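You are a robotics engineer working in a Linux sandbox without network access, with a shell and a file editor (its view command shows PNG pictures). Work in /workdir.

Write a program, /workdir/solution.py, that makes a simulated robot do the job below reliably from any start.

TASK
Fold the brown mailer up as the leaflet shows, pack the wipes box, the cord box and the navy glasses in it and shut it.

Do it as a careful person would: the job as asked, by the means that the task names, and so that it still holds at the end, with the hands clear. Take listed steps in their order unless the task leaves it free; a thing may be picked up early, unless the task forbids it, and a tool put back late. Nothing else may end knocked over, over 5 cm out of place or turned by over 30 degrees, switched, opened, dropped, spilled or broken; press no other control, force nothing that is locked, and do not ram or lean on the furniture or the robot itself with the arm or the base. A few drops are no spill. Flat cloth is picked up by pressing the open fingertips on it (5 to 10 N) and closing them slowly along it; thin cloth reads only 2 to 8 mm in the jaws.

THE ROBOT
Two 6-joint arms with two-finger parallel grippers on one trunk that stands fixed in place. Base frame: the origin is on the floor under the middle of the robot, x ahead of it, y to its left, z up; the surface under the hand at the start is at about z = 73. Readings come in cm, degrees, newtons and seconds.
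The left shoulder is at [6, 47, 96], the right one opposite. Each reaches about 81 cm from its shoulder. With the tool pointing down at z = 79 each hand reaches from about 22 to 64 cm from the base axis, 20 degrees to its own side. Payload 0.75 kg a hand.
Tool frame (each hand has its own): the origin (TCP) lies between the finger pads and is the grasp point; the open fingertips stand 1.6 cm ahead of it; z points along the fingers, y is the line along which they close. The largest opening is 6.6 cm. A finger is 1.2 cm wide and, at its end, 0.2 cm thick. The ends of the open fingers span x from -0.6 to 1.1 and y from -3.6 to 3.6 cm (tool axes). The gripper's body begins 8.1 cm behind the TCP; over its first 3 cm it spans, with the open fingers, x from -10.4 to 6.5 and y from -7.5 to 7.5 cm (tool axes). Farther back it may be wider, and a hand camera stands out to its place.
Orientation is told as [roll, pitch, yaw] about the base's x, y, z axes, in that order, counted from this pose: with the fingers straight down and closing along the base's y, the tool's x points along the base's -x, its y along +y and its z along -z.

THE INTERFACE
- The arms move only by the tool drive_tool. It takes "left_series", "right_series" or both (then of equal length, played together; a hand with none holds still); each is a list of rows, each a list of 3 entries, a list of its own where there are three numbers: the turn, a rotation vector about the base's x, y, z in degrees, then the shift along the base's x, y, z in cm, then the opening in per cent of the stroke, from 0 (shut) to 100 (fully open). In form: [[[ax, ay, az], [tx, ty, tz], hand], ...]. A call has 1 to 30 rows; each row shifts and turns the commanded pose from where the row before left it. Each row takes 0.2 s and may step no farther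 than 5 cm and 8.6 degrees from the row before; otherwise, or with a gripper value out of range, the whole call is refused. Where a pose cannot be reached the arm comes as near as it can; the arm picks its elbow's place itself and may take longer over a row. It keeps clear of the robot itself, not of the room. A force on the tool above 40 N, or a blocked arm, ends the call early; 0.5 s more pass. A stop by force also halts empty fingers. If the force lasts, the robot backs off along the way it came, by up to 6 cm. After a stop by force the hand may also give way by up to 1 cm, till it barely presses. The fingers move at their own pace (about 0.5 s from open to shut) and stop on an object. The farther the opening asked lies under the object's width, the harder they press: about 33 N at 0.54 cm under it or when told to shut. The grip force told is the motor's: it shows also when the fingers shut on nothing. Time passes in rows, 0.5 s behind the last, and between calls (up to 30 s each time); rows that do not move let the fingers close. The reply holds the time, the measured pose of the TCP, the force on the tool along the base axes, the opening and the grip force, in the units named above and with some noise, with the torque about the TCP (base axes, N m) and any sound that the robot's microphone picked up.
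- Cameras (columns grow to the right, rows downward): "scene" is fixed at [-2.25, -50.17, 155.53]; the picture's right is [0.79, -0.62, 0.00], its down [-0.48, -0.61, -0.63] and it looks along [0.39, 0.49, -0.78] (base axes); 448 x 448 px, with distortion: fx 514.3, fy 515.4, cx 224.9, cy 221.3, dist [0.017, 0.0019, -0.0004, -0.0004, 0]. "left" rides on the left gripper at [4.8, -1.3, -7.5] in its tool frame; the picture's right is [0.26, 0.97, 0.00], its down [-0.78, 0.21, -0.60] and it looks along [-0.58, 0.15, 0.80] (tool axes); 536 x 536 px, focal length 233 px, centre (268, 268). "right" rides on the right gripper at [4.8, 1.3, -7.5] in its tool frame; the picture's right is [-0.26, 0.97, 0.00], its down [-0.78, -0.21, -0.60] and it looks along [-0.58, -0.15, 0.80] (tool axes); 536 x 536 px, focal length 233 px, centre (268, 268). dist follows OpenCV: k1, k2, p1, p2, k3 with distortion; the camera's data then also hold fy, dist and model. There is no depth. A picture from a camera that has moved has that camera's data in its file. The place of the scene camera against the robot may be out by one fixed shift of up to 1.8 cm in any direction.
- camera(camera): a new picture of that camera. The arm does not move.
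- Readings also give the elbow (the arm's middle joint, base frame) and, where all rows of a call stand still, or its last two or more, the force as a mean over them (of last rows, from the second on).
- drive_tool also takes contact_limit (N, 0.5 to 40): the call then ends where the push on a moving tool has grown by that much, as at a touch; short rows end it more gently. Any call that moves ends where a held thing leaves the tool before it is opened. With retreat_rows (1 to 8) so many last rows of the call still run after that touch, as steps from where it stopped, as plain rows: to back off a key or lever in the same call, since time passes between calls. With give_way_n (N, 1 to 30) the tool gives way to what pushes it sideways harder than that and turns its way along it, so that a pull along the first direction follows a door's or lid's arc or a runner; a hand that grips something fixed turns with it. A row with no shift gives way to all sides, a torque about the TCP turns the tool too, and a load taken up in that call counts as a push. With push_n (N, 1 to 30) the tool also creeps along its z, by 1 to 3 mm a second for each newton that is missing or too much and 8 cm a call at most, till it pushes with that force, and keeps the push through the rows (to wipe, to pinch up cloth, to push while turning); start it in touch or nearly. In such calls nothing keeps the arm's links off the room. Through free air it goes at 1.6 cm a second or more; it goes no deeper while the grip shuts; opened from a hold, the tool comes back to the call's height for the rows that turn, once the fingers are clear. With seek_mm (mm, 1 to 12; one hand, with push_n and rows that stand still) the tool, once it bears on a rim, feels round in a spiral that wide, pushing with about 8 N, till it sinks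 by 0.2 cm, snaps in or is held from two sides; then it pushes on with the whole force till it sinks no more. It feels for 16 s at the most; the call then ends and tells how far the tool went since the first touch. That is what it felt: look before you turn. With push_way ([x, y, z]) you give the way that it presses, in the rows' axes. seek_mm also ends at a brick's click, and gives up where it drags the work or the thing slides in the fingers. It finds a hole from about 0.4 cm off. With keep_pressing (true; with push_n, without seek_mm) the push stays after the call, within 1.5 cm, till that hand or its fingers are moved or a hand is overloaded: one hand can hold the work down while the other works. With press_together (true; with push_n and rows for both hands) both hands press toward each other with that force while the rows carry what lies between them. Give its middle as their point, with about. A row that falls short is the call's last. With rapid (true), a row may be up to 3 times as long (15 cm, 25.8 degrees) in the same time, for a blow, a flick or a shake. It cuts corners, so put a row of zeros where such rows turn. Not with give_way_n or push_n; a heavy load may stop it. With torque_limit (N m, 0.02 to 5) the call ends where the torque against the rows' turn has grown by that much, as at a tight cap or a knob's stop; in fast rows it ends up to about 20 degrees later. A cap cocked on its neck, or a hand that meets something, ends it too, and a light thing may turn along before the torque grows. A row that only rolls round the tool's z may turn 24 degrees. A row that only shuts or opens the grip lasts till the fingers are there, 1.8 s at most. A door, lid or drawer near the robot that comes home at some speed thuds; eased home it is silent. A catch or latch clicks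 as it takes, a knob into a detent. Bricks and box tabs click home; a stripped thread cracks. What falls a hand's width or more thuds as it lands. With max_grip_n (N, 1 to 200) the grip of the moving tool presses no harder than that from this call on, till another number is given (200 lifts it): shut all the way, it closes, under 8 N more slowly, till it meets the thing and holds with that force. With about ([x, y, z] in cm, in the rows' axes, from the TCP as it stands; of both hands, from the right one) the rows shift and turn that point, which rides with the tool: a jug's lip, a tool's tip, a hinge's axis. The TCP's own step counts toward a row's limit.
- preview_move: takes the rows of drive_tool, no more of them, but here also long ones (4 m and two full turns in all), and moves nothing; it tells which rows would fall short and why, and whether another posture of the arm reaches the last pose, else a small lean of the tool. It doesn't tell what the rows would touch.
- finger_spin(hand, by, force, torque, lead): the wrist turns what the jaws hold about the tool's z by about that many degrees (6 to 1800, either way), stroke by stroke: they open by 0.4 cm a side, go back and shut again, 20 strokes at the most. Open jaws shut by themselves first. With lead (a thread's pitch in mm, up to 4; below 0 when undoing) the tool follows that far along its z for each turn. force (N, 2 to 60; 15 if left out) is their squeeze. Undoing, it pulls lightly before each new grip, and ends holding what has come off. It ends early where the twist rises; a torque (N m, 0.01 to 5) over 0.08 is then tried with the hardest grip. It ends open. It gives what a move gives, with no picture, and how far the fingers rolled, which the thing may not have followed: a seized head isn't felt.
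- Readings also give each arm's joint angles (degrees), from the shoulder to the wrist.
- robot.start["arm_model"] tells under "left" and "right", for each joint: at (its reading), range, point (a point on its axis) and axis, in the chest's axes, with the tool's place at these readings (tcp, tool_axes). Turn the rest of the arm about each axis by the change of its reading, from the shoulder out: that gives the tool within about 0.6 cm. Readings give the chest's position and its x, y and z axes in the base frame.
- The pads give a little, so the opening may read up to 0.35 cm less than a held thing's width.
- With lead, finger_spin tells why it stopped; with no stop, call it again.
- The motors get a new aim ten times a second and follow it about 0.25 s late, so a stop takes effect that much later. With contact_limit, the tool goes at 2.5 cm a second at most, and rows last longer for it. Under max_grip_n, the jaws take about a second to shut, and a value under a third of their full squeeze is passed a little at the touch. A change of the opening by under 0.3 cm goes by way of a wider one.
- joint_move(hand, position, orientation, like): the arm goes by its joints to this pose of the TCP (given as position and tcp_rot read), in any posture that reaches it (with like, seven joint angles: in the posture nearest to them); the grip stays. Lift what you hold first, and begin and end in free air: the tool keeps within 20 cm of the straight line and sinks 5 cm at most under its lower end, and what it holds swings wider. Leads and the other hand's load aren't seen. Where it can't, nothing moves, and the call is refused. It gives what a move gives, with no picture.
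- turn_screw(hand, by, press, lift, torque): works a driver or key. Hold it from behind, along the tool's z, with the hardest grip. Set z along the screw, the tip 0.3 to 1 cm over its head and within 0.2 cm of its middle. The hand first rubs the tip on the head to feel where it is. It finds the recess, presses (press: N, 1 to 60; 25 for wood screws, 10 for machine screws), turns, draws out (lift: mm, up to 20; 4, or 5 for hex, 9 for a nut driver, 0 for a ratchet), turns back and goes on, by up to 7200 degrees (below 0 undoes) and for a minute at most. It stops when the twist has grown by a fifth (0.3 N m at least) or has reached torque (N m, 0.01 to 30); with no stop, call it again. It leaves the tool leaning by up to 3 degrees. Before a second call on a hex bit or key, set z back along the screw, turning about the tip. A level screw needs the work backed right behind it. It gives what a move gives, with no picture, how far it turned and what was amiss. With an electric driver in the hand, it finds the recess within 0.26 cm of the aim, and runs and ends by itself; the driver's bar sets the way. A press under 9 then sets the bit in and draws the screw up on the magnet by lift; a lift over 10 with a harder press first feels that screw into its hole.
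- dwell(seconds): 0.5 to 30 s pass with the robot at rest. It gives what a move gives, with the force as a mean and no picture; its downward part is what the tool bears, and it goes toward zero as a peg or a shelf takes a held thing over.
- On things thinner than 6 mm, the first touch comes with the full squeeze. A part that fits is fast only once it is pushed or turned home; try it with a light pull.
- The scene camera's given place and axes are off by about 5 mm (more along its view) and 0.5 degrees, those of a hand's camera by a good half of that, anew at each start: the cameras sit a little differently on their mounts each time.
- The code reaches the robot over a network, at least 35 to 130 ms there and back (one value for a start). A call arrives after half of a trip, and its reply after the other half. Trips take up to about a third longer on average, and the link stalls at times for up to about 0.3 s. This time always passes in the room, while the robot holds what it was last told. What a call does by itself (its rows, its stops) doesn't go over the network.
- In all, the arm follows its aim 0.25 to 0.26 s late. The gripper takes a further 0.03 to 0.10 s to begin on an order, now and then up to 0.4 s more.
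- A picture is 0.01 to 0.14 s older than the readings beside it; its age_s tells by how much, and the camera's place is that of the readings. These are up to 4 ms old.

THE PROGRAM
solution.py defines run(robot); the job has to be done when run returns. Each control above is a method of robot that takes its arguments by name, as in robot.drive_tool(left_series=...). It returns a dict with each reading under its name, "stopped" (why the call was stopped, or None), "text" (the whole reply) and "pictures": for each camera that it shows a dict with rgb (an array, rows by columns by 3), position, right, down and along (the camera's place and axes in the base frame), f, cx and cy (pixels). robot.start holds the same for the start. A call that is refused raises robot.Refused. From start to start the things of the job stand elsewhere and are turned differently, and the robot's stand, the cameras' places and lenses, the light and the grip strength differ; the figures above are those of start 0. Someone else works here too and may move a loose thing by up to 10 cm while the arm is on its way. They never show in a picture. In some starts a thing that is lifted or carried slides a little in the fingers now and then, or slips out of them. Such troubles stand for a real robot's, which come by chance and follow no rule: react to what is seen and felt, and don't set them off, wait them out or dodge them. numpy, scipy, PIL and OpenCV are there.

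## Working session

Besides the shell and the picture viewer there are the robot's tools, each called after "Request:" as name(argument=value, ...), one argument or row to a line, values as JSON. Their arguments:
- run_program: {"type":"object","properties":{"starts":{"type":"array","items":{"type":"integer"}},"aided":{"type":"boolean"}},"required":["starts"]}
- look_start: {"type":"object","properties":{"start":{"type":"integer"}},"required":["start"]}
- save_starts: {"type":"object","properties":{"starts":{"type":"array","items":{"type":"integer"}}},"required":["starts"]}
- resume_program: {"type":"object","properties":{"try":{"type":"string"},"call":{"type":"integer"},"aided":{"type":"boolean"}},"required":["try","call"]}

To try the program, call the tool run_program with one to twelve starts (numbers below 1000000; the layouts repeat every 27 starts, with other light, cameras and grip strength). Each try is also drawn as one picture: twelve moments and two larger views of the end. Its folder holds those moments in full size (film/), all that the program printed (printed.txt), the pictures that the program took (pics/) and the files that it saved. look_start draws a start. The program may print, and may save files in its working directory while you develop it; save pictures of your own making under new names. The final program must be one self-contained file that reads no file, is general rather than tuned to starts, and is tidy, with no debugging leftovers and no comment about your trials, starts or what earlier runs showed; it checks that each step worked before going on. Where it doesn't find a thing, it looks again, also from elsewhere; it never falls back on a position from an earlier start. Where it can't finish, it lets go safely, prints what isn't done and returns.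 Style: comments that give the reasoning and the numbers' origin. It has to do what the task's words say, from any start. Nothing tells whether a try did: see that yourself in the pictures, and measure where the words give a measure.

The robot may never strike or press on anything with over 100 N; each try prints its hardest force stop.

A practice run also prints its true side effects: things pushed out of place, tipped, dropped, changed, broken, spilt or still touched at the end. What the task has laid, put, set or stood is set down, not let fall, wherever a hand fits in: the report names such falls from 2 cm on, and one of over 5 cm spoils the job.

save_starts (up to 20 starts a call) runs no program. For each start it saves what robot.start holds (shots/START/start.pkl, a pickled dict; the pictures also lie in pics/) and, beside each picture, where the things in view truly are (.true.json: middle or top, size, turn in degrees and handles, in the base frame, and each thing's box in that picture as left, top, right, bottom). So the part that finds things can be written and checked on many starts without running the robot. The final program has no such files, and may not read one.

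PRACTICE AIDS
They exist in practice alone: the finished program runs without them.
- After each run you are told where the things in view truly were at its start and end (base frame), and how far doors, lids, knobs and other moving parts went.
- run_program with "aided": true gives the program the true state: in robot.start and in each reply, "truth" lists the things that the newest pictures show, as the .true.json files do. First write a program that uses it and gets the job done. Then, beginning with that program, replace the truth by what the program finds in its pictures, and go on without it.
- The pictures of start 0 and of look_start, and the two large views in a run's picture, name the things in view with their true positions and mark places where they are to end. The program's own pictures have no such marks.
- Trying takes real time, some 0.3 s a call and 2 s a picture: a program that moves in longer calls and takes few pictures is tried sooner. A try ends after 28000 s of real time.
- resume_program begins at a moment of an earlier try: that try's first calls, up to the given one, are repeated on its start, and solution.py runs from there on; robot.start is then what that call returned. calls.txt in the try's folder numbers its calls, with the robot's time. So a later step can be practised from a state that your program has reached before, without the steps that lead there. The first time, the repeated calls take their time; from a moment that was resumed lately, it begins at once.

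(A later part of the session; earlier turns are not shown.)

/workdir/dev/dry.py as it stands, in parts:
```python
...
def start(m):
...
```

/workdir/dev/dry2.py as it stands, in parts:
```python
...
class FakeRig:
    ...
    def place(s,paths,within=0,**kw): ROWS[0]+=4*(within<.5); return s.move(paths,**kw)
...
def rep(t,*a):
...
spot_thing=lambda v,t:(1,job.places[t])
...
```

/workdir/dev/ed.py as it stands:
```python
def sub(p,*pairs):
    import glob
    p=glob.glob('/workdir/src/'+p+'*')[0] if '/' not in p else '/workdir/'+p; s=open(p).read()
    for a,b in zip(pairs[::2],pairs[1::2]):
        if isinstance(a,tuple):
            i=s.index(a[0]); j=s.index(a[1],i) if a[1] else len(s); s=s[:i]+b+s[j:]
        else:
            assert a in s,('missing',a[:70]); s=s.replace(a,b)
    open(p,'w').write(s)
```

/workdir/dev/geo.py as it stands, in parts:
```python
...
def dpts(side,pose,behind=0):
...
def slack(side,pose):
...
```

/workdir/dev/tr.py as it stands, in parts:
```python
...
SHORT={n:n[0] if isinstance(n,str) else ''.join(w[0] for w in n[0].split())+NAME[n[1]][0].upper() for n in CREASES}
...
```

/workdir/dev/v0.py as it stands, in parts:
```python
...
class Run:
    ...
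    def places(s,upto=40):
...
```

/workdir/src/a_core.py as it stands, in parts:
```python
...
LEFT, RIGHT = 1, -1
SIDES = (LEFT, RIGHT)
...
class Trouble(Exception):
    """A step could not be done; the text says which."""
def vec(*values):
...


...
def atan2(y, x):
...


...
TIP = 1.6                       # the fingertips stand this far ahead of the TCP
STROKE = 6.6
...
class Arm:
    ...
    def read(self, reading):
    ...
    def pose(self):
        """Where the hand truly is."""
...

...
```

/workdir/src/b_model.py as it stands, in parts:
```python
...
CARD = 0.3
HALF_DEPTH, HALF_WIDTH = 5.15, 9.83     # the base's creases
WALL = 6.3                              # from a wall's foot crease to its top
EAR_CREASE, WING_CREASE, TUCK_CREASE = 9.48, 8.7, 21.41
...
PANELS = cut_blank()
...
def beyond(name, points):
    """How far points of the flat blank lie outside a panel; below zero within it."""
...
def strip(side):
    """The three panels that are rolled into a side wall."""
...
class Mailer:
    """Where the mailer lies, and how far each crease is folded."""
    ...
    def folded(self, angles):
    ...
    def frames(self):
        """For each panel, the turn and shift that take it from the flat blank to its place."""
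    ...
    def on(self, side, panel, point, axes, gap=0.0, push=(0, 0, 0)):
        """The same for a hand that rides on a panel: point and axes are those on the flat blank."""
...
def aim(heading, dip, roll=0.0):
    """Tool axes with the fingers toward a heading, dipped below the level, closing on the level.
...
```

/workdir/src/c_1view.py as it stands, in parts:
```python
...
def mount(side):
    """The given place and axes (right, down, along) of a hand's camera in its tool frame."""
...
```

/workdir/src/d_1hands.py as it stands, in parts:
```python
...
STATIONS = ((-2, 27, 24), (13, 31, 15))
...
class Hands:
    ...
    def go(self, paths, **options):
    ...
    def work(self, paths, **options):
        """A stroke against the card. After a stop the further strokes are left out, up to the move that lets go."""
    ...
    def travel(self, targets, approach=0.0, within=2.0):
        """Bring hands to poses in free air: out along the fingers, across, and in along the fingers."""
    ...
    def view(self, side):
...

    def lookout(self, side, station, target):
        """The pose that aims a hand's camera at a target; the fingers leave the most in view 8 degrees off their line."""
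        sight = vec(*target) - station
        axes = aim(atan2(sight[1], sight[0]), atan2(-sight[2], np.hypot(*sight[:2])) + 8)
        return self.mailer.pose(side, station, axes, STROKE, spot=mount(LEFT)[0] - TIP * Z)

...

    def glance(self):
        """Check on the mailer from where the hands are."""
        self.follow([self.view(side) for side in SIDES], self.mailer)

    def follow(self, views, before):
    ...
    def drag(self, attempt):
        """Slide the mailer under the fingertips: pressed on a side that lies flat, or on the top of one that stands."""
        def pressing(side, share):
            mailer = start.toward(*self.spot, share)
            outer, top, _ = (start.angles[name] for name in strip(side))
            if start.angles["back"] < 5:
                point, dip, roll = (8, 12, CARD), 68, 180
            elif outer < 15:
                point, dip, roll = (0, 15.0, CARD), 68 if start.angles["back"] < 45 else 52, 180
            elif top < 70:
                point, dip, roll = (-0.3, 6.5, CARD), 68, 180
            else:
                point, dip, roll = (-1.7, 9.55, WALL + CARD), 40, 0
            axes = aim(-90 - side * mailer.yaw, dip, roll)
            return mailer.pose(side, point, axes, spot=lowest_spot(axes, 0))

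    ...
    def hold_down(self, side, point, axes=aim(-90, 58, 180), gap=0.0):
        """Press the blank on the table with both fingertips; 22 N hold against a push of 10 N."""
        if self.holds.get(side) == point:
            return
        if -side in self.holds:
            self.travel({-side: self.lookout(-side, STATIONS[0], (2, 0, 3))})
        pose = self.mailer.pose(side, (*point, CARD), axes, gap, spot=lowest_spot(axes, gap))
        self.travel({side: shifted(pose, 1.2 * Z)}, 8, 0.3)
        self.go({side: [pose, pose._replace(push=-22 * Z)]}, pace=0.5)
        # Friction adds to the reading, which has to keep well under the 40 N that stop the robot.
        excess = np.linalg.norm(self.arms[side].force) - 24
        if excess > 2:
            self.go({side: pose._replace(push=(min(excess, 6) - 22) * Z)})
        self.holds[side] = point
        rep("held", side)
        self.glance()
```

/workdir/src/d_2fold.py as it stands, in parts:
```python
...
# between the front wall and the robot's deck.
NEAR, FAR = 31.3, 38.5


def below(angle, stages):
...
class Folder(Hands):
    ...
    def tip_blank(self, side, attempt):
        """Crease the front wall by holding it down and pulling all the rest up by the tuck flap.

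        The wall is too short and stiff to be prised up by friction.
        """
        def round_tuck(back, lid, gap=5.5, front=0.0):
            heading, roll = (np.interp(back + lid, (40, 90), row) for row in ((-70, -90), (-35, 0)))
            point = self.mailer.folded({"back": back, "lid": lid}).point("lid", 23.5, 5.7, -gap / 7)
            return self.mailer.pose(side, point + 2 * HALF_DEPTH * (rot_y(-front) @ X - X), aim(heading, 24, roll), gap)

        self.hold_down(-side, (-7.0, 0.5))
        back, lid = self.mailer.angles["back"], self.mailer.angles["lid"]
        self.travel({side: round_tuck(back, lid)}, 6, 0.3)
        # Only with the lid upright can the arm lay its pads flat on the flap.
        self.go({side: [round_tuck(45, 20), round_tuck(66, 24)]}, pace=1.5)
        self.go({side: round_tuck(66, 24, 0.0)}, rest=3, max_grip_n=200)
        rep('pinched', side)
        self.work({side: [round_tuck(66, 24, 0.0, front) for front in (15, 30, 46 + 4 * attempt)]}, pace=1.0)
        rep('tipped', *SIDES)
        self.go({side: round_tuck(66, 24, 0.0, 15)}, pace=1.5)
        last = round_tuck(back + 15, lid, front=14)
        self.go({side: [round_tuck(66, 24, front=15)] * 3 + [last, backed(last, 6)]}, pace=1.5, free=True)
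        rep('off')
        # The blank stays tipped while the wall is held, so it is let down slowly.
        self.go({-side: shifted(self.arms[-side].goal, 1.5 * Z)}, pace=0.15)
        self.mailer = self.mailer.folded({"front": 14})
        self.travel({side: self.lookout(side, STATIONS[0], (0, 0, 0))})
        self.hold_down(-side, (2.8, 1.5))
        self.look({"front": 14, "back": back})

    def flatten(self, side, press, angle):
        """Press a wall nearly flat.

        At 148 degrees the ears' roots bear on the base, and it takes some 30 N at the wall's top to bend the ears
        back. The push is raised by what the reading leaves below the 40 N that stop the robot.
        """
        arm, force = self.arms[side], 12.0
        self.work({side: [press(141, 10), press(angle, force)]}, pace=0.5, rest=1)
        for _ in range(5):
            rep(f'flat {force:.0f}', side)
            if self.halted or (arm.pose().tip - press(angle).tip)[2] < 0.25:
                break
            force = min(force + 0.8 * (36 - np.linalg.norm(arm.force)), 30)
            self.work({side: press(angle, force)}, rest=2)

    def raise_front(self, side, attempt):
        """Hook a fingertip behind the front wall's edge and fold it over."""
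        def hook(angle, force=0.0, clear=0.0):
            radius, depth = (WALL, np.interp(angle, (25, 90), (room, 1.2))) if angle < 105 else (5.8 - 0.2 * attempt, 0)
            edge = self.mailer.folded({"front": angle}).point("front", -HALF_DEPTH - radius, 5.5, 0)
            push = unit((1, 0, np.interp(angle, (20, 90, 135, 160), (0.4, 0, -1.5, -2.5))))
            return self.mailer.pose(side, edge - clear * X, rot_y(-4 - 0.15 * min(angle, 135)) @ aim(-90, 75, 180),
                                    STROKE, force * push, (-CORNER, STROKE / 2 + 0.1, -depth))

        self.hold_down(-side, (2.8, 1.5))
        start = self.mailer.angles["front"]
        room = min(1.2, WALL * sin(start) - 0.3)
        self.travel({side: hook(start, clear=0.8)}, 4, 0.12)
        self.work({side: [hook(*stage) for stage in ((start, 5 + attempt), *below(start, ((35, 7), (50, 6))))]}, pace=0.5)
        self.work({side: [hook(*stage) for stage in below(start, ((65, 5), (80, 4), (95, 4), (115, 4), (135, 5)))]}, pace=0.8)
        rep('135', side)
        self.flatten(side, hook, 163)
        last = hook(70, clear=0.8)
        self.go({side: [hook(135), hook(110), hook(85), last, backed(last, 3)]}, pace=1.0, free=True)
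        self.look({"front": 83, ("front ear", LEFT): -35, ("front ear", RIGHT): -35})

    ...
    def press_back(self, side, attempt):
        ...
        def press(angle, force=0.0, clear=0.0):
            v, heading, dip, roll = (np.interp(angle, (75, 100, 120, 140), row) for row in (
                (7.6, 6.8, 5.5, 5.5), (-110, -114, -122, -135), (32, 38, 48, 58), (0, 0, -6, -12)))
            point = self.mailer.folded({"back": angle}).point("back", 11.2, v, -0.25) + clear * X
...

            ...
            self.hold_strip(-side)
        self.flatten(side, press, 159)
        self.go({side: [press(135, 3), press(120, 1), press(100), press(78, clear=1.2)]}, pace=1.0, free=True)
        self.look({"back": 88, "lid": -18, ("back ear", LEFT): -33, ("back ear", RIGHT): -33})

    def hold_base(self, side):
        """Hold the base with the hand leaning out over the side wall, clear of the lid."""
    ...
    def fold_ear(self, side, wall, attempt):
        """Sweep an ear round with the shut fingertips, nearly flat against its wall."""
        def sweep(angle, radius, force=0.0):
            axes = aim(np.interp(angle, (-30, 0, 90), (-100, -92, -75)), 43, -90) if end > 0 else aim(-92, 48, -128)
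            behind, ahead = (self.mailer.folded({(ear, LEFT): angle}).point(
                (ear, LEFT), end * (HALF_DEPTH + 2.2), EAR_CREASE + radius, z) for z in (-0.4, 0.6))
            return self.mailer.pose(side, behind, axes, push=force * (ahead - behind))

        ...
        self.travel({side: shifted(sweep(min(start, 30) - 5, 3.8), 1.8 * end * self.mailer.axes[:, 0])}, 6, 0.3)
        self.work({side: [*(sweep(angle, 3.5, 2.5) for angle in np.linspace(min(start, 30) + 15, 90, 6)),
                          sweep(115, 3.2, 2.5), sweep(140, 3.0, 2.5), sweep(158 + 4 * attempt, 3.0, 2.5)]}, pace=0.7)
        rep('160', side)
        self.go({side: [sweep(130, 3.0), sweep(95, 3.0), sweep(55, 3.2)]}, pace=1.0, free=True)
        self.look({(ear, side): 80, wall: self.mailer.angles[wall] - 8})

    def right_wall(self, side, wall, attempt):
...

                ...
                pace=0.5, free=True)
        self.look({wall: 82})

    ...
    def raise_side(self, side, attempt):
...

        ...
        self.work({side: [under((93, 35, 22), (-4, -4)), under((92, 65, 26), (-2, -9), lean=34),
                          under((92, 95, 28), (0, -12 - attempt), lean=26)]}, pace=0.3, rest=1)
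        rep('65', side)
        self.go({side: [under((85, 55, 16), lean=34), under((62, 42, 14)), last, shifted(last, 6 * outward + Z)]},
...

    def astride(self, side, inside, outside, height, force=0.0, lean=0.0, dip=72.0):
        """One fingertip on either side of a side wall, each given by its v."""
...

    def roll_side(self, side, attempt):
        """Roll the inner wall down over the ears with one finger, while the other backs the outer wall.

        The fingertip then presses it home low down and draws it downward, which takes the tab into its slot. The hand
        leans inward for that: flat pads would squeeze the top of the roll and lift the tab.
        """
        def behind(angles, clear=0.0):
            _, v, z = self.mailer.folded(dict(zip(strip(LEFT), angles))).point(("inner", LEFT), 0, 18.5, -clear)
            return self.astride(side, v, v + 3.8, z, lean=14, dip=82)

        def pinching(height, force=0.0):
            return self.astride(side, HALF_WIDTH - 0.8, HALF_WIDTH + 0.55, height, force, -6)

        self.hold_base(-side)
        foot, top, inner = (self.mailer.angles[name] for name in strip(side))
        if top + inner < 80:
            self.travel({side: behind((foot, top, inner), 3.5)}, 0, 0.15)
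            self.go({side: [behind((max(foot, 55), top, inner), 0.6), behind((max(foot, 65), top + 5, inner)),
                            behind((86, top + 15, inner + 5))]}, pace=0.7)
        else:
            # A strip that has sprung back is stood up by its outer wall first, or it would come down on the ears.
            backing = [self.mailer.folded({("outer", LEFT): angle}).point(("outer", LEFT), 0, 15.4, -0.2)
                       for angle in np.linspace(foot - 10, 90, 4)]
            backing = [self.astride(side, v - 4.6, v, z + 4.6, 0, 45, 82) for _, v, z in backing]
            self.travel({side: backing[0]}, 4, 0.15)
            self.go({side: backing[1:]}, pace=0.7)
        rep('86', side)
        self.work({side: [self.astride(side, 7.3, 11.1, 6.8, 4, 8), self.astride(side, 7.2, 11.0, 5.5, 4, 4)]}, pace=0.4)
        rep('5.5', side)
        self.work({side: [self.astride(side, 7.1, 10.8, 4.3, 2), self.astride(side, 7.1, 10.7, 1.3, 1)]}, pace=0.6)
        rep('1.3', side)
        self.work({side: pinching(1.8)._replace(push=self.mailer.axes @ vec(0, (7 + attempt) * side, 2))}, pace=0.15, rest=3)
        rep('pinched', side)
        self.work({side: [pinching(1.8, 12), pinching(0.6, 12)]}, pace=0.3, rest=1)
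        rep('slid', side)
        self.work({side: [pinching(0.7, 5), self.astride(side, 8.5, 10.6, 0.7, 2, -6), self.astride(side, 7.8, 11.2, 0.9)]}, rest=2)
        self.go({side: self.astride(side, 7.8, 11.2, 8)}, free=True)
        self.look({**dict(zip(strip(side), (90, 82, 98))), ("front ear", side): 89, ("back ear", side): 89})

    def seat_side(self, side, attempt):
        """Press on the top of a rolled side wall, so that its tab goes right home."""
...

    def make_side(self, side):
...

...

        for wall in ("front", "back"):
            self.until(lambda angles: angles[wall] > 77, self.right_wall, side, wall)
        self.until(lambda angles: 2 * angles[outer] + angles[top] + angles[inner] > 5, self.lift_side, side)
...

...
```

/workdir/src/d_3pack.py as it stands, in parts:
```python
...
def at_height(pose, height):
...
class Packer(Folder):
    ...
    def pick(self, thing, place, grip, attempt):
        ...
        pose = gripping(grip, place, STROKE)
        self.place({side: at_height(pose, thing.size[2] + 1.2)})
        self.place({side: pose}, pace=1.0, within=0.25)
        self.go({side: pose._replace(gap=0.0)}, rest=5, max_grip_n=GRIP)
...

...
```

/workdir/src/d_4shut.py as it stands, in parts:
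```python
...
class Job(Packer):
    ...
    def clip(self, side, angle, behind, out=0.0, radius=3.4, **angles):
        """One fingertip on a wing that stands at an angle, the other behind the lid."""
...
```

```bash
cd /workdir && python3 - <<'E'
exec(open('dev/ed.py').read())
sub('d_2',
("    def flatten(","    def raise_front"),'''    def flatten(self, side, press, angle):
        """Press a wall nearly flat, and give the crease time to yield.

        At 148 degrees the ears' roots bear on the base, and it takes some 30 N at the wall's top to bend the ears
        back. The push is raised by what the reading leaves below the 40 N that stop the robot.
        """
        arm, force = self.arms[side], 10.0
        self.work({side: [press(141, force), press(angle, force)]}, pace=0.4, rest=2)
        for _ in range(5):
            rep(f'flat {force:.0f}', side)
            if self.halted or (arm.pose().tip - press(angle).tip)[2] < 0.25:
                break
            force = min(force + 0.6 * (36 - np.linalg.norm(arm.force)), 30)
            self.work({side: press(angle, force)}, rest=2)
        self.work({side: press(angle, force)}, rest=YIELD)
        rep('flat', side)

''',
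"NEAR, FAR = 31.3, 38.5\n","NEAR, FAR = 31.3, 38.5\nYIELD = 8       # rows of 0.2 s for which a crease is kept bent\n",
"self.flatten(side, hook, 163)","self.flatten(side, hook, 167)",
"""(np.interp(angle, (75, 100, 120, 140), row) for row in (
                (7.6, 6.8, 5.5, 5.5), (-110, -114, -122, -135), (32, 38, 48, 58), (0, 0, -6, -12)))""",
"""(np.interp(angle, (75, 100, 120, 141, 155), row) for row in (
                (7.6, 6.8, 5.5, 5.5, 5.5), (-110, -114, -122, -135, -135), (32, 38, 48, 58, 75), (0, 0, -6, -12, -12)))""",
"self.flatten(side, press, 159)","self.flatten(side, press, 164)",
'''{"front": 83, ("front ear", LEFT): -35, ("front ear", RIGHT): -35}''','''{"front": 88, ("front ear", LEFT): -42, ("front ear", RIGHT): -42}''',
'''{"back": 88, "lid": -18, ("back ear", LEFT): -33, ("back ear", RIGHT): -33}''','''{"back": 91, "lid": -19, ("back ear", LEFT): -40, ("back ear", RIGHT): -40}''',
'''"""Sweep an ear round with the shut fingertips, nearly flat against its wall."""''','''"""Sweep an ear round with the shut fingertips, flat against its wall. Low down, the push leaves the wall standing."""''',
"end * (HALF_DEPTH + 2.2)","end * (HALF_DEPTH + 1.4)",
("        self.work({side: [*(sweep(angle, 3.5, 2.5)","        rep('160'"),
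'''        self.work({side: [*(sweep(angle, 3.7, 3.5) for angle in np.linspace(min(start, 30) + 15, 90, 6)),
                          sweep(115, 3.4, 3), sweep(140, 3.2, 3), sweep(168, 3.2, 3.5 + attempt)]}, pace=0.6, rest=YIELD)
''',
"[sweep(130, 3.0), sweep(95, 3.0), sweep(55, 3.2)]","[sweep(130, 3.2), sweep(95, 3.2), sweep(60, 3.2)]",
'''self.look({(ear, side): 80, wall: self.mailer.angles[wall] - 8})''','''self.look({(ear, side): 86, wall: self.mailer.angles[wall] - 6})''',
"self.look({wall: 82})","self.look({wall: 86})",
"pace=0.3, rest=1)\n        rep('65'","pace=0.3, rest=YIELD)\n        rep('65'",
("    def roll_side(","    def seat_side"),'''    def roll_side(self, side, attempt):
        """Roll the inner wall down over the ears with one finger, while the other backs the outer wall.

        The fingers then pinch the wall low down and slide downward, which draws the tab into its slot.
        """
        def behind(angles, clear=0.0):
            _, v, z = self.mailer.folded(dict(zip(strip(LEFT), angles))).point(("inner", LEFT), 0, 18.5, -clear)
            return self.astride(side, v, v + 3.8, z, lean=14, dip=82)

        def backing(angle):
            _, v, z = self.mailer.folded({("outer", LEFT): angle}).point(("outer", LEFT), 0, 14.7, -0.1)
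            return self.astride(side, v - 4.6, v, z + 4.6, 0, 45, 82)

        def pinching(height, force=0.0, gap=0.7):
            return self.astride(side, EAR_CREASE - gap / 2, EAR_CREASE + gap / 2, height, force)

        self.hold_base(-side)
        foot, top, inner = (self.mailer.angles[name] for name in strip(side))
        if top + inner < 85:
            self.travel({side: behind((foot, top, inner), 3.5)}, 0, 0.15)
            self.go({side: [behind((max(foot, 55), top, inner), 0.6), behind((max(foot, 65), top + 5, inner)),
                            behind((86, top + 15, inner + 5))]}, pace=0.7)
            rep('86', side)
            self.work({side: self.astride(side, 7.3, 11.1, 6.8, 4, 8)}, pace=0.4)
        else:
            # A strip that has sprung back is stood up by its outer wall first, or it would come down on the ears.
            self.travel({side: backing(foot - 12)}, 4, 0.15)
            self.go({side: [backing(angle) for angle in np.linspace(foot, 90, 3)]}, pace=0.7)
            rep('86', side)
            self.work({side: [self.astride(side, 5.5, 10.1, 7.1, 0, 25, 78), self.astride(side, 6.9, 10.4, 5.7, 3, 12)]}, pace=0.4)
            rep('over', side)
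        self.work({side: self.astride(side, 7.2, 10.9, 5.3, 4, 4)}, pace=0.4)
        rep('5.5', side)
        self.work({side: [self.astride(side, 7.1, 10.8, 4.3, 2), self.astride(side, 7.1, 10.7, 1.3, 1)]}, pace=0.6)
        rep('1.3', side)
        clicks = self.rig.clicks
        for _ in range(3):
            self.work({side: pinching(2.0)._replace(push=self.mailer.axes @ vec(0, 6 * side, 2))}, pace=0.15, rest=3)
            rep('pinched', side)
            self.work({side: [pinching(2.0, 12), pinching(0.6, 12)]}, pace=0.3, rest=1)
            rep('slid', side)
            self.work({side: [pinching(0.7, 5), pinching(0.7, 2, 2.2)]}, rest=2)
            rep('eased', side)
            if self.rig.clicks > clicks:
                break
            self.work({side: pinching(2.0, 0, 2.2)}, pace=0.5)
        self.work({side: pinching(0.9, 0, 3.4)}, rest=2)
        self.go({side: pinching(8, 0, 3.4)}, free=True)
        self.look({**dict(zip(strip(side), (90, 82, 98))), ("front ear", side): 89, ("back ear", side): 89})

''',
"angles[wall] > 77, self.right_wall","angles[wall] > 84, self.right_wall",
"self.lookout(side, STATIONS[0], (0, 0, 0))","self.lookout(side)",
)
sub('d_1',
("    def lookout(","    def glance("),'''    def lookout(self, side, station=STATIONS[0], target=(2, 0, 2)):
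        """The pose that aims a hand's camera at a target; the fingers leave the most in view 8 degrees off their line.

        The stations go with the mailer only as far as the arms reach them well.
        """
        frame = Mailer(*np.clip(self.mailer.centre[:2], (30, -7), (40, 7)), 0)
        sight = (self.mailer.centre + self.mailer.axes @ target - frame.centre) * (1, side, 1) - station
        axes = aim(atan2(sight[1], sight[0]), atan2(-sight[2], np.hypot(*sight[:2])) + 8)
        return frame.pose(side, station, axes, STROKE, spot=mount(LEFT)[0] - TIP * Z)

    def look(self, expected=None):
        """Look at the mailer with the free hands; `expected` gives the creases that were just worked on."""
        self.mailer = self.mailer.folded(expected or {})
        corners = dict(zip(PANELS, self.mailer.corners()))
        middle = np.mean([corners[name].mean(0) for name in expected or ["lid"]], 0)
        target = np.minimum(0.6 * (middle - self.mailer.centre) @ self.mailer.axes, (12, 12, 4))
        views = [self.view(side) for side in self.holds]
        free = [side for side in SIDES if side not in self.holds]
        for station in STATIONS[::-1]:
            self.travel({side: self.lookout(side, station, target) for side in free})
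            views += [self.view(side) for side in free]
        self.follow(views, self.seen)
        self.seen = self.mailer
        return views

''',
"self.lookout(-side, STATIONS[0], (2, 0, 3))","self.lookout(-side)",
("            outer, top, _ = (start","            return mailer.pose(side, point, axes"),'''            outer = start.angles["outer", side]
            if start.angles["back"] < 5:
                point, heading, dip, roll = (8, 12, CARD), -90, 68, 180
            elif outer < 15:
                point, heading, dip, roll = (0, 15.0, CARD), -90, 68 if start.angles["back"] < 45 else 52, 180
            elif outer < 75:
                point, heading, dip, roll = (-0.3, 1.5, CARD), 0, 78, 180
            else:
                point, heading, dip, roll = (-1.7, 9.55, WALL + CARD), -90, 40, 0
            axes = aim(heading - side * mailer.yaw, dip, roll)
''',
'''"""Slide the mailer under the fingertips: pressed on a side that lies flat, or on the top of one that stands."""''',
'''"""Slide the mailer under the fingertips: pressed on a side that lies flat, on the base beside one that is
        half raised, or on the top of one that stands."""''')
sub('d_3',
'''        self.place({side: at_height(pose, thing.size[2] + 1.2)})
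''','''        self.place({side: at_height(pose, thing.size[2] + 1.2)}, within=0.2)
        whole, seen = spot_thing(self.view(side), thing)
        rep(f'hover {whole} {seen and (seen.foot - place.foot)[:2]}')
        if not seen or whole and np.linalg.norm(seen.foot - place.foot) > 1.0:
            self.places[thing] = seen or place
            raise Trouble(f"the {thing.name} is no longer where it was")
''')
E
python3 dev/dry2.py 3 fold_ear press_back raise_front roll_side 2>&1 | cut -c1-150 | grep -v '^-- [^=]' | awk '!s[$0]++' | head -70; python3 dev/dry2.py -7 | cut -c1-200;  python3 dev/dry2.py 0 | cut -c1-200
```

```text
-- == raise_front(1,) 0
-- == press_back(1,) 0
    [10.3 8.8 6.3] fin-1/wing=-1.5
    [10. 8. 5.7] fin-1/wing=-2.0
    [9.9 7.6 5.5] rail/wing=0.4 fin-1/wing=-2.2
    [7.9 7.6 5.9] fin+1/lid=-0.3 fin+1/wing=-0.4 fin-1/wing=-2.3 rail/wing=0.1
    [4.5 6.8 6.2] fin+1/wing=-2.3 rail/wing=-1.2
    [2.5 5.5 5.6] rail/lid=-1.6 rail/tuck=-0.1 fin+1/wing=-2.5 rail/wing=-2.6
    [1.2 5.5 4.7] rail/lid=-3.0 rail/tuck=-1.3 wrist/wing=0.1 rail/wing=-2.1
    [0.7 5.5 4.3] rail/lid=-3.7 rail/tuck=-1.1 wrist/wing=0.2 rail/wing=-1.4
    [-0.6 5.5 2.2] fin+1/back=-0.5 fin-1/back=-0.3 fin+1/lid=-0.9 fin-1/lid=-3.0
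    [8. 7.5 6. ] rail/wing=0.4 fin-1/wing=-1.8
-- == fold_ear(-1, 'back') 0
    [ 10. -11.8 1.6] rail/wing=0.1
    [ 7.2 -12.6 1.6] rail/wing=0.4
    [ 3.9 -6.5 1.5] fin+1/back=-1.8 fin+1/back ear=-0.3 fin+1/wing=-1.3 rail/wing=0.4
-- == fold_ear(-1, 'front') 0
    [-4. -6.5 1.6] fin+1/front=-0.5 fin-1/front=-2.0 fin-1/front ear=-1.5
-- == fold_ear(1, 'back') 0
    [10.2 12.1 1.6] rail/wing=0.4
    [10.1 11.8 1.3] rail/wing=0.0
    [ 7.3 12.6 1.4] rail/wing=0.2
    [4.1 6.5 1.6] block/wing=0.1
-- == fold_ear(1, 'front') 0
    [-4.2 6.5 1.7] fin+1/front=-1.9 fin+1/front ear=-1.2
-- == roll_side(1,) 0
    [-1.5 10.1 7.1] fin-1/inner=-1.8
    [-1.3 9.2 6.5] fin-1/inner=-0.5
    [-0.7 9. 4.3] hands 1.5 rail/rail
    [0.1 8.9 1.3] rail/inner=-0.3 hands 0.9 rail/rail
    [-0.1 9.5 2. ] fin-1/front ear=-1.2 rail/inner=-0.3 hands 1.5 rail/rail
    [0.2 9.5 0.6] fin-1/front ear=-0.9 rail/inner=-1.4 hands 1.5 rail/rail
    [0.2 9.5 0.7] fin-1/front ear=-0.9 rail/inner=-1.3 hands 1.5 rail/rail
    [0.2 9.5 0.7] rail/inner=-1.3 hands 1.5 rail/rail
    [-0.1 9.5 2. ] rail/inner=-0.3 hands 1.5 rail/rail
    [0.2 9.5 0.9] fin-1/outer=-3.1 rail/inner=-1.2 hands 1.5 rail/rail
-- == roll_side(-1,) 0
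    [ 0.2 -18.1 19.1] rail/top=0.4
    [ -1.3 -20.2 6.4] rail/top=0.4
    [ -1.6 -15.4 7.4] rail/top=0.4
    [ -1.6 -13.3 7.5] rail/top=0.4
    [ -1.5 -10.1 7.1] rail/top=0.4 fin+1/inner=-1.8
    [-1.3 -9.2 6.5] rail/top=0.4 fin+1/inner=-0.5
    [-0.9 -9. 5.2] rail/top=0.4
    [-0.7 -9. 4.3] rail/top=0.4 hands 1.5 rail/rail
    [ 0.1 -8.9 1.3] rail/top=0.4 rail/inner=-0.4 hands 0.9 rail/rail
    [-0.1 -9.5 2. ] rail/top=0.4 fin+1/front ear=-1.2 rail/inner=-0.3 hands 1.5 rail/rail
    [ 0.2 -9.5 0.6] rail/top=0.4 fin+1/front ear=-0.9 rail/inner=-1.4 hands 1.5 rail/rail
    [ 0.2 -9.5 0.7] rail/top=0.4 fin+1/front ear=-0.9 rail/inner=-1.3 hands 1.5 rail/rail
    [ 0.2 -9.5 0.7] rail/top=0.4 rail/inner=-1.3 hands 1.5 rail/rail
    [-0.1 -9.5 2. ] rail/top=0.4 rail/inner=-0.3 hands 1.5 rail/rail
    [ 0.2 -9.5 0.9] rail/top=0.4 fin+1/outer=-3.1 rail/inner=-1.1 hands 1.5 rail/rail
    [-1.6 -9.5 8. ] rail/top=0.4
    [-1.9 -9.5 9. ] rail/top=0.4
    [ -3. -22. 16.] rail/top=0.4
    [ 9.5 -21.3 14.3] rail/top=0.4
    [ 0.1 -17.9 19.6] rail/top=0.4
slack lift_lid(1,) 0 -3 lw [15.  8.  6.]
fx raise_back(1,) 0 56.9 [59. 20. 78.]; tip_blank(1,) 0 56.7 [62. 14. 84.]; crease_back(1,) 0 59.4 [64. 21. 82.]; press_back(1,) 0 55.0 [62. 35. 87.];
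sim s 935.0 cpu 38.05704474449158
slack lift_lid(-1,) 0 -6 rw [15. -8.  6.]
slack raise_front(-1,) 0 0 rw [ 4. -5.  3.]
slack fold_ear(1, 'back') 0 0 rw [-0. -3.  0.]
slack fold_ear(-1, 'back') 0 0 rw [-0. -3.  0.]
slack lift_side(1,) 0 0 rw [-0. -3.  0.]
slack seat_side(1,) 2 0 rw [-0. -3.  0.]
fx raise_back(-1,) 0 56.9 [ 59. -24.  78.]; tip_blank(-1,) 0 56.7 [ 62. -18.  84.]; crease_back(-1,) 0 59.4 [ 64. -25.  82.]; press_back(-1,) 0 55.0 [ 62. -39.  87.]; fold_ear(1, 'back') 0 57.1 [61. 1
sim s 938.2 cpu 3.193549871444702
slack lift_lid(1,) 0 -1 lw [15.  8.  6.]
fx raise_back(1,) 0 56.9 [59. 17. 78.]; tip_blank(1,) 0 56.7 [62. 11. 84.]; crease_back(1,) 0 59.4 [64. 18. 82.]; press_back(1,) 0 55.0 [62. 32. 87.]; fold_ear(-1, 'back') 0 57.1 [ 61. -19.  80.]; fol
sim s 936.8000000000001 cpu 3.1891191005706787
```

```bash
cd /workdir && cat > dev/s22.py <<'E'
exec(open('/workdir/dev/geo.py').read())
for wall,end,C in (('back',1,[(-75,43,-90),(-68,43,-90),(-60,43,-90),(-60,48,-90),(-52,48,-90),(-60,43,-75),(-60,43,-105)]),('front',-1,[(-92,48,-128),(-105,48,-128),(-115,48,-128),(-105,43,-110),(-105,43,-90),(-112,43,-90),(-112,43,-75),(-118,40,-90),(-112,38,-100)])):
  for h,d,r in C:
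    o=[]; ear=(wall+' ear',1)
    for y in (-7,0,7):
        m=Mailer(38.5,y,0,{'back':86,'lid':-19,'front':88,('back ear',1):86,('front ear',1):-42,ear:168})
        P=m.pose(1,m.point(ear,end*6.55,9.48+3.2,-.4),aim(h,d,r)); o.append(slack(1,P))
    Q=dpts(1,P); A,O=m.frames[ear]; F=(Q-O)@A; k=beyond(ear,F)<0; i=np.argmax(F[k,2])
    near={}
    for n,(A,O) in m.frames.items():
        if n in(ear,wall): continue
        G=(Q-O)@A; near[SHORT.get(n,'base')]=np.hypot(np.maximum(beyond(n,G),0),G[:,2]-.15).min()-.15
    print(wall,h,d,r,np.round(o),'deepest',(F[k][i]-(end*5.15,9.48,0)).round(1),{n:float(round(x,1)) for n,x in near.items() if x<1 and n!='base'},'deck',round(np.maximum(Q[:,0]-17.6,Q[:,2]-83.3).min(),1))
E
python3 dev/s22.py
```

```text
back -75 43 -90 [ 8. 13. 19.] deepest [5.9 0.7 0.2] {'l': 0.0, 'wL': -0.0} deck 16.5
back -68 43 -90 [ 2.  9. 15.] deepest [1.6 3.  0.1] {'l': 0.3, 'wL': 0.4} deck 14.9
back -60 43 -90 [-3.  5. 13.] deepest [1.6 2.9 0.1] {'l': 0.7, 'wL': 0.8} deck 12.7
back -60 48 -90 [-7. -1.  6.] deepest [1.6 2.9 0.1] {'l': 0.4, 'wL': 0.5} deck 13.3
back -52 48 -90 [-14.  -5.   3.] deepest [1.6 2.9 0.1] {'l': 0.7, 'wL': 0.8} deck 11.5
back -60 43 -75 [-3.  5. 13.] deepest [1.7 3.1 0.1] {'f': 0.1, 'l': 1.0, 'feL': 0.2, 'wL': 0.2} deck 13.2
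back -60 43 -105 [-3.  5. 13.] deepest [1.5 2.8 0.1] {'l': 0.7, 'wL': 0.6} deck 12.4
front -92 48 -128 [14. 17. 21.] deepest [-3.7  0.   1.2] {} deck 10.3
front -105 48 -128 [24. 26. 29.] deepest [-3.2  0.5  0.3] {'beL': 1.0} deck 12.6
front -115 48 -128 [20. 27. 31.] deepest [-1.5  3.   0.1] {'beL': 0.7, 'wL': -0.0} deck 13.5
front -105 43 -110 [23. 28. 32.] deepest [-1.4  2.9  0.1] {'wL': 0.0} deck 12.2
front -105 43 -90 [23. 28. 32.] deepest [-5.9  0.7  0.4] {'wL': -0.1} deck 11.8
front -112 43 -90 [20. 26. 30.] deepest [-1.6  3.   0.1] {'l': 0.1, 'beL': 0.5, 'wL': -0.1} deck 12.6
front -112 43 -75 [20. 26. 30.] deepest [-5.6  0.2  0.2] {'l': -0.0, 'beL': 0.2, 'wL': -0.1} deck 12.7
front -118 40 -90 [17. 23. 27.] deepest [-1.6  2.9  0.1] {'l': -0.1, 'beL': -0.0, 'wL': -0.1} deck 13.5
front -112 38 -100 [19. 24. 28.] deepest [-1.6  3.1  0.1] {'beL': 0.7, 'iL': 0.9, 'wL': 0.0} deck 13.0
```

```bash
cd /workdir && python3 - <<'E'
exec(open('dev/ed.py').read())
sub('d_2',
"            axes = aim(np.interp(angle, (-30, 0, 90), (-100, -92, -75)), 43, -90) if end > 0 else aim(-92, 48, -128)\n",
"""            headings, dip, roll = ((-100, -92, -75, -67), 43, -90) if end > 0 else ((-92, -92, -92, -106), 48, -128)
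            axes = aim(np.interp(angle, (-30, 0, 90, 140), headings), dip, roll)
""")
E
python3 dev/dry2.py 0 | cut -c1-100; ./mk e52
```

```text
slack lift_lid(1,) 0 -1 lw [15.  8.  6.]
fx raise_back(1,) 0 56.9 [59. 17. 78.]; tip_blank(1,) 0 56.7 [62. 11. 84.]; crease_back(1,) 0 59.4 [
sim s 937.2 cpu 3.114027500152588
```

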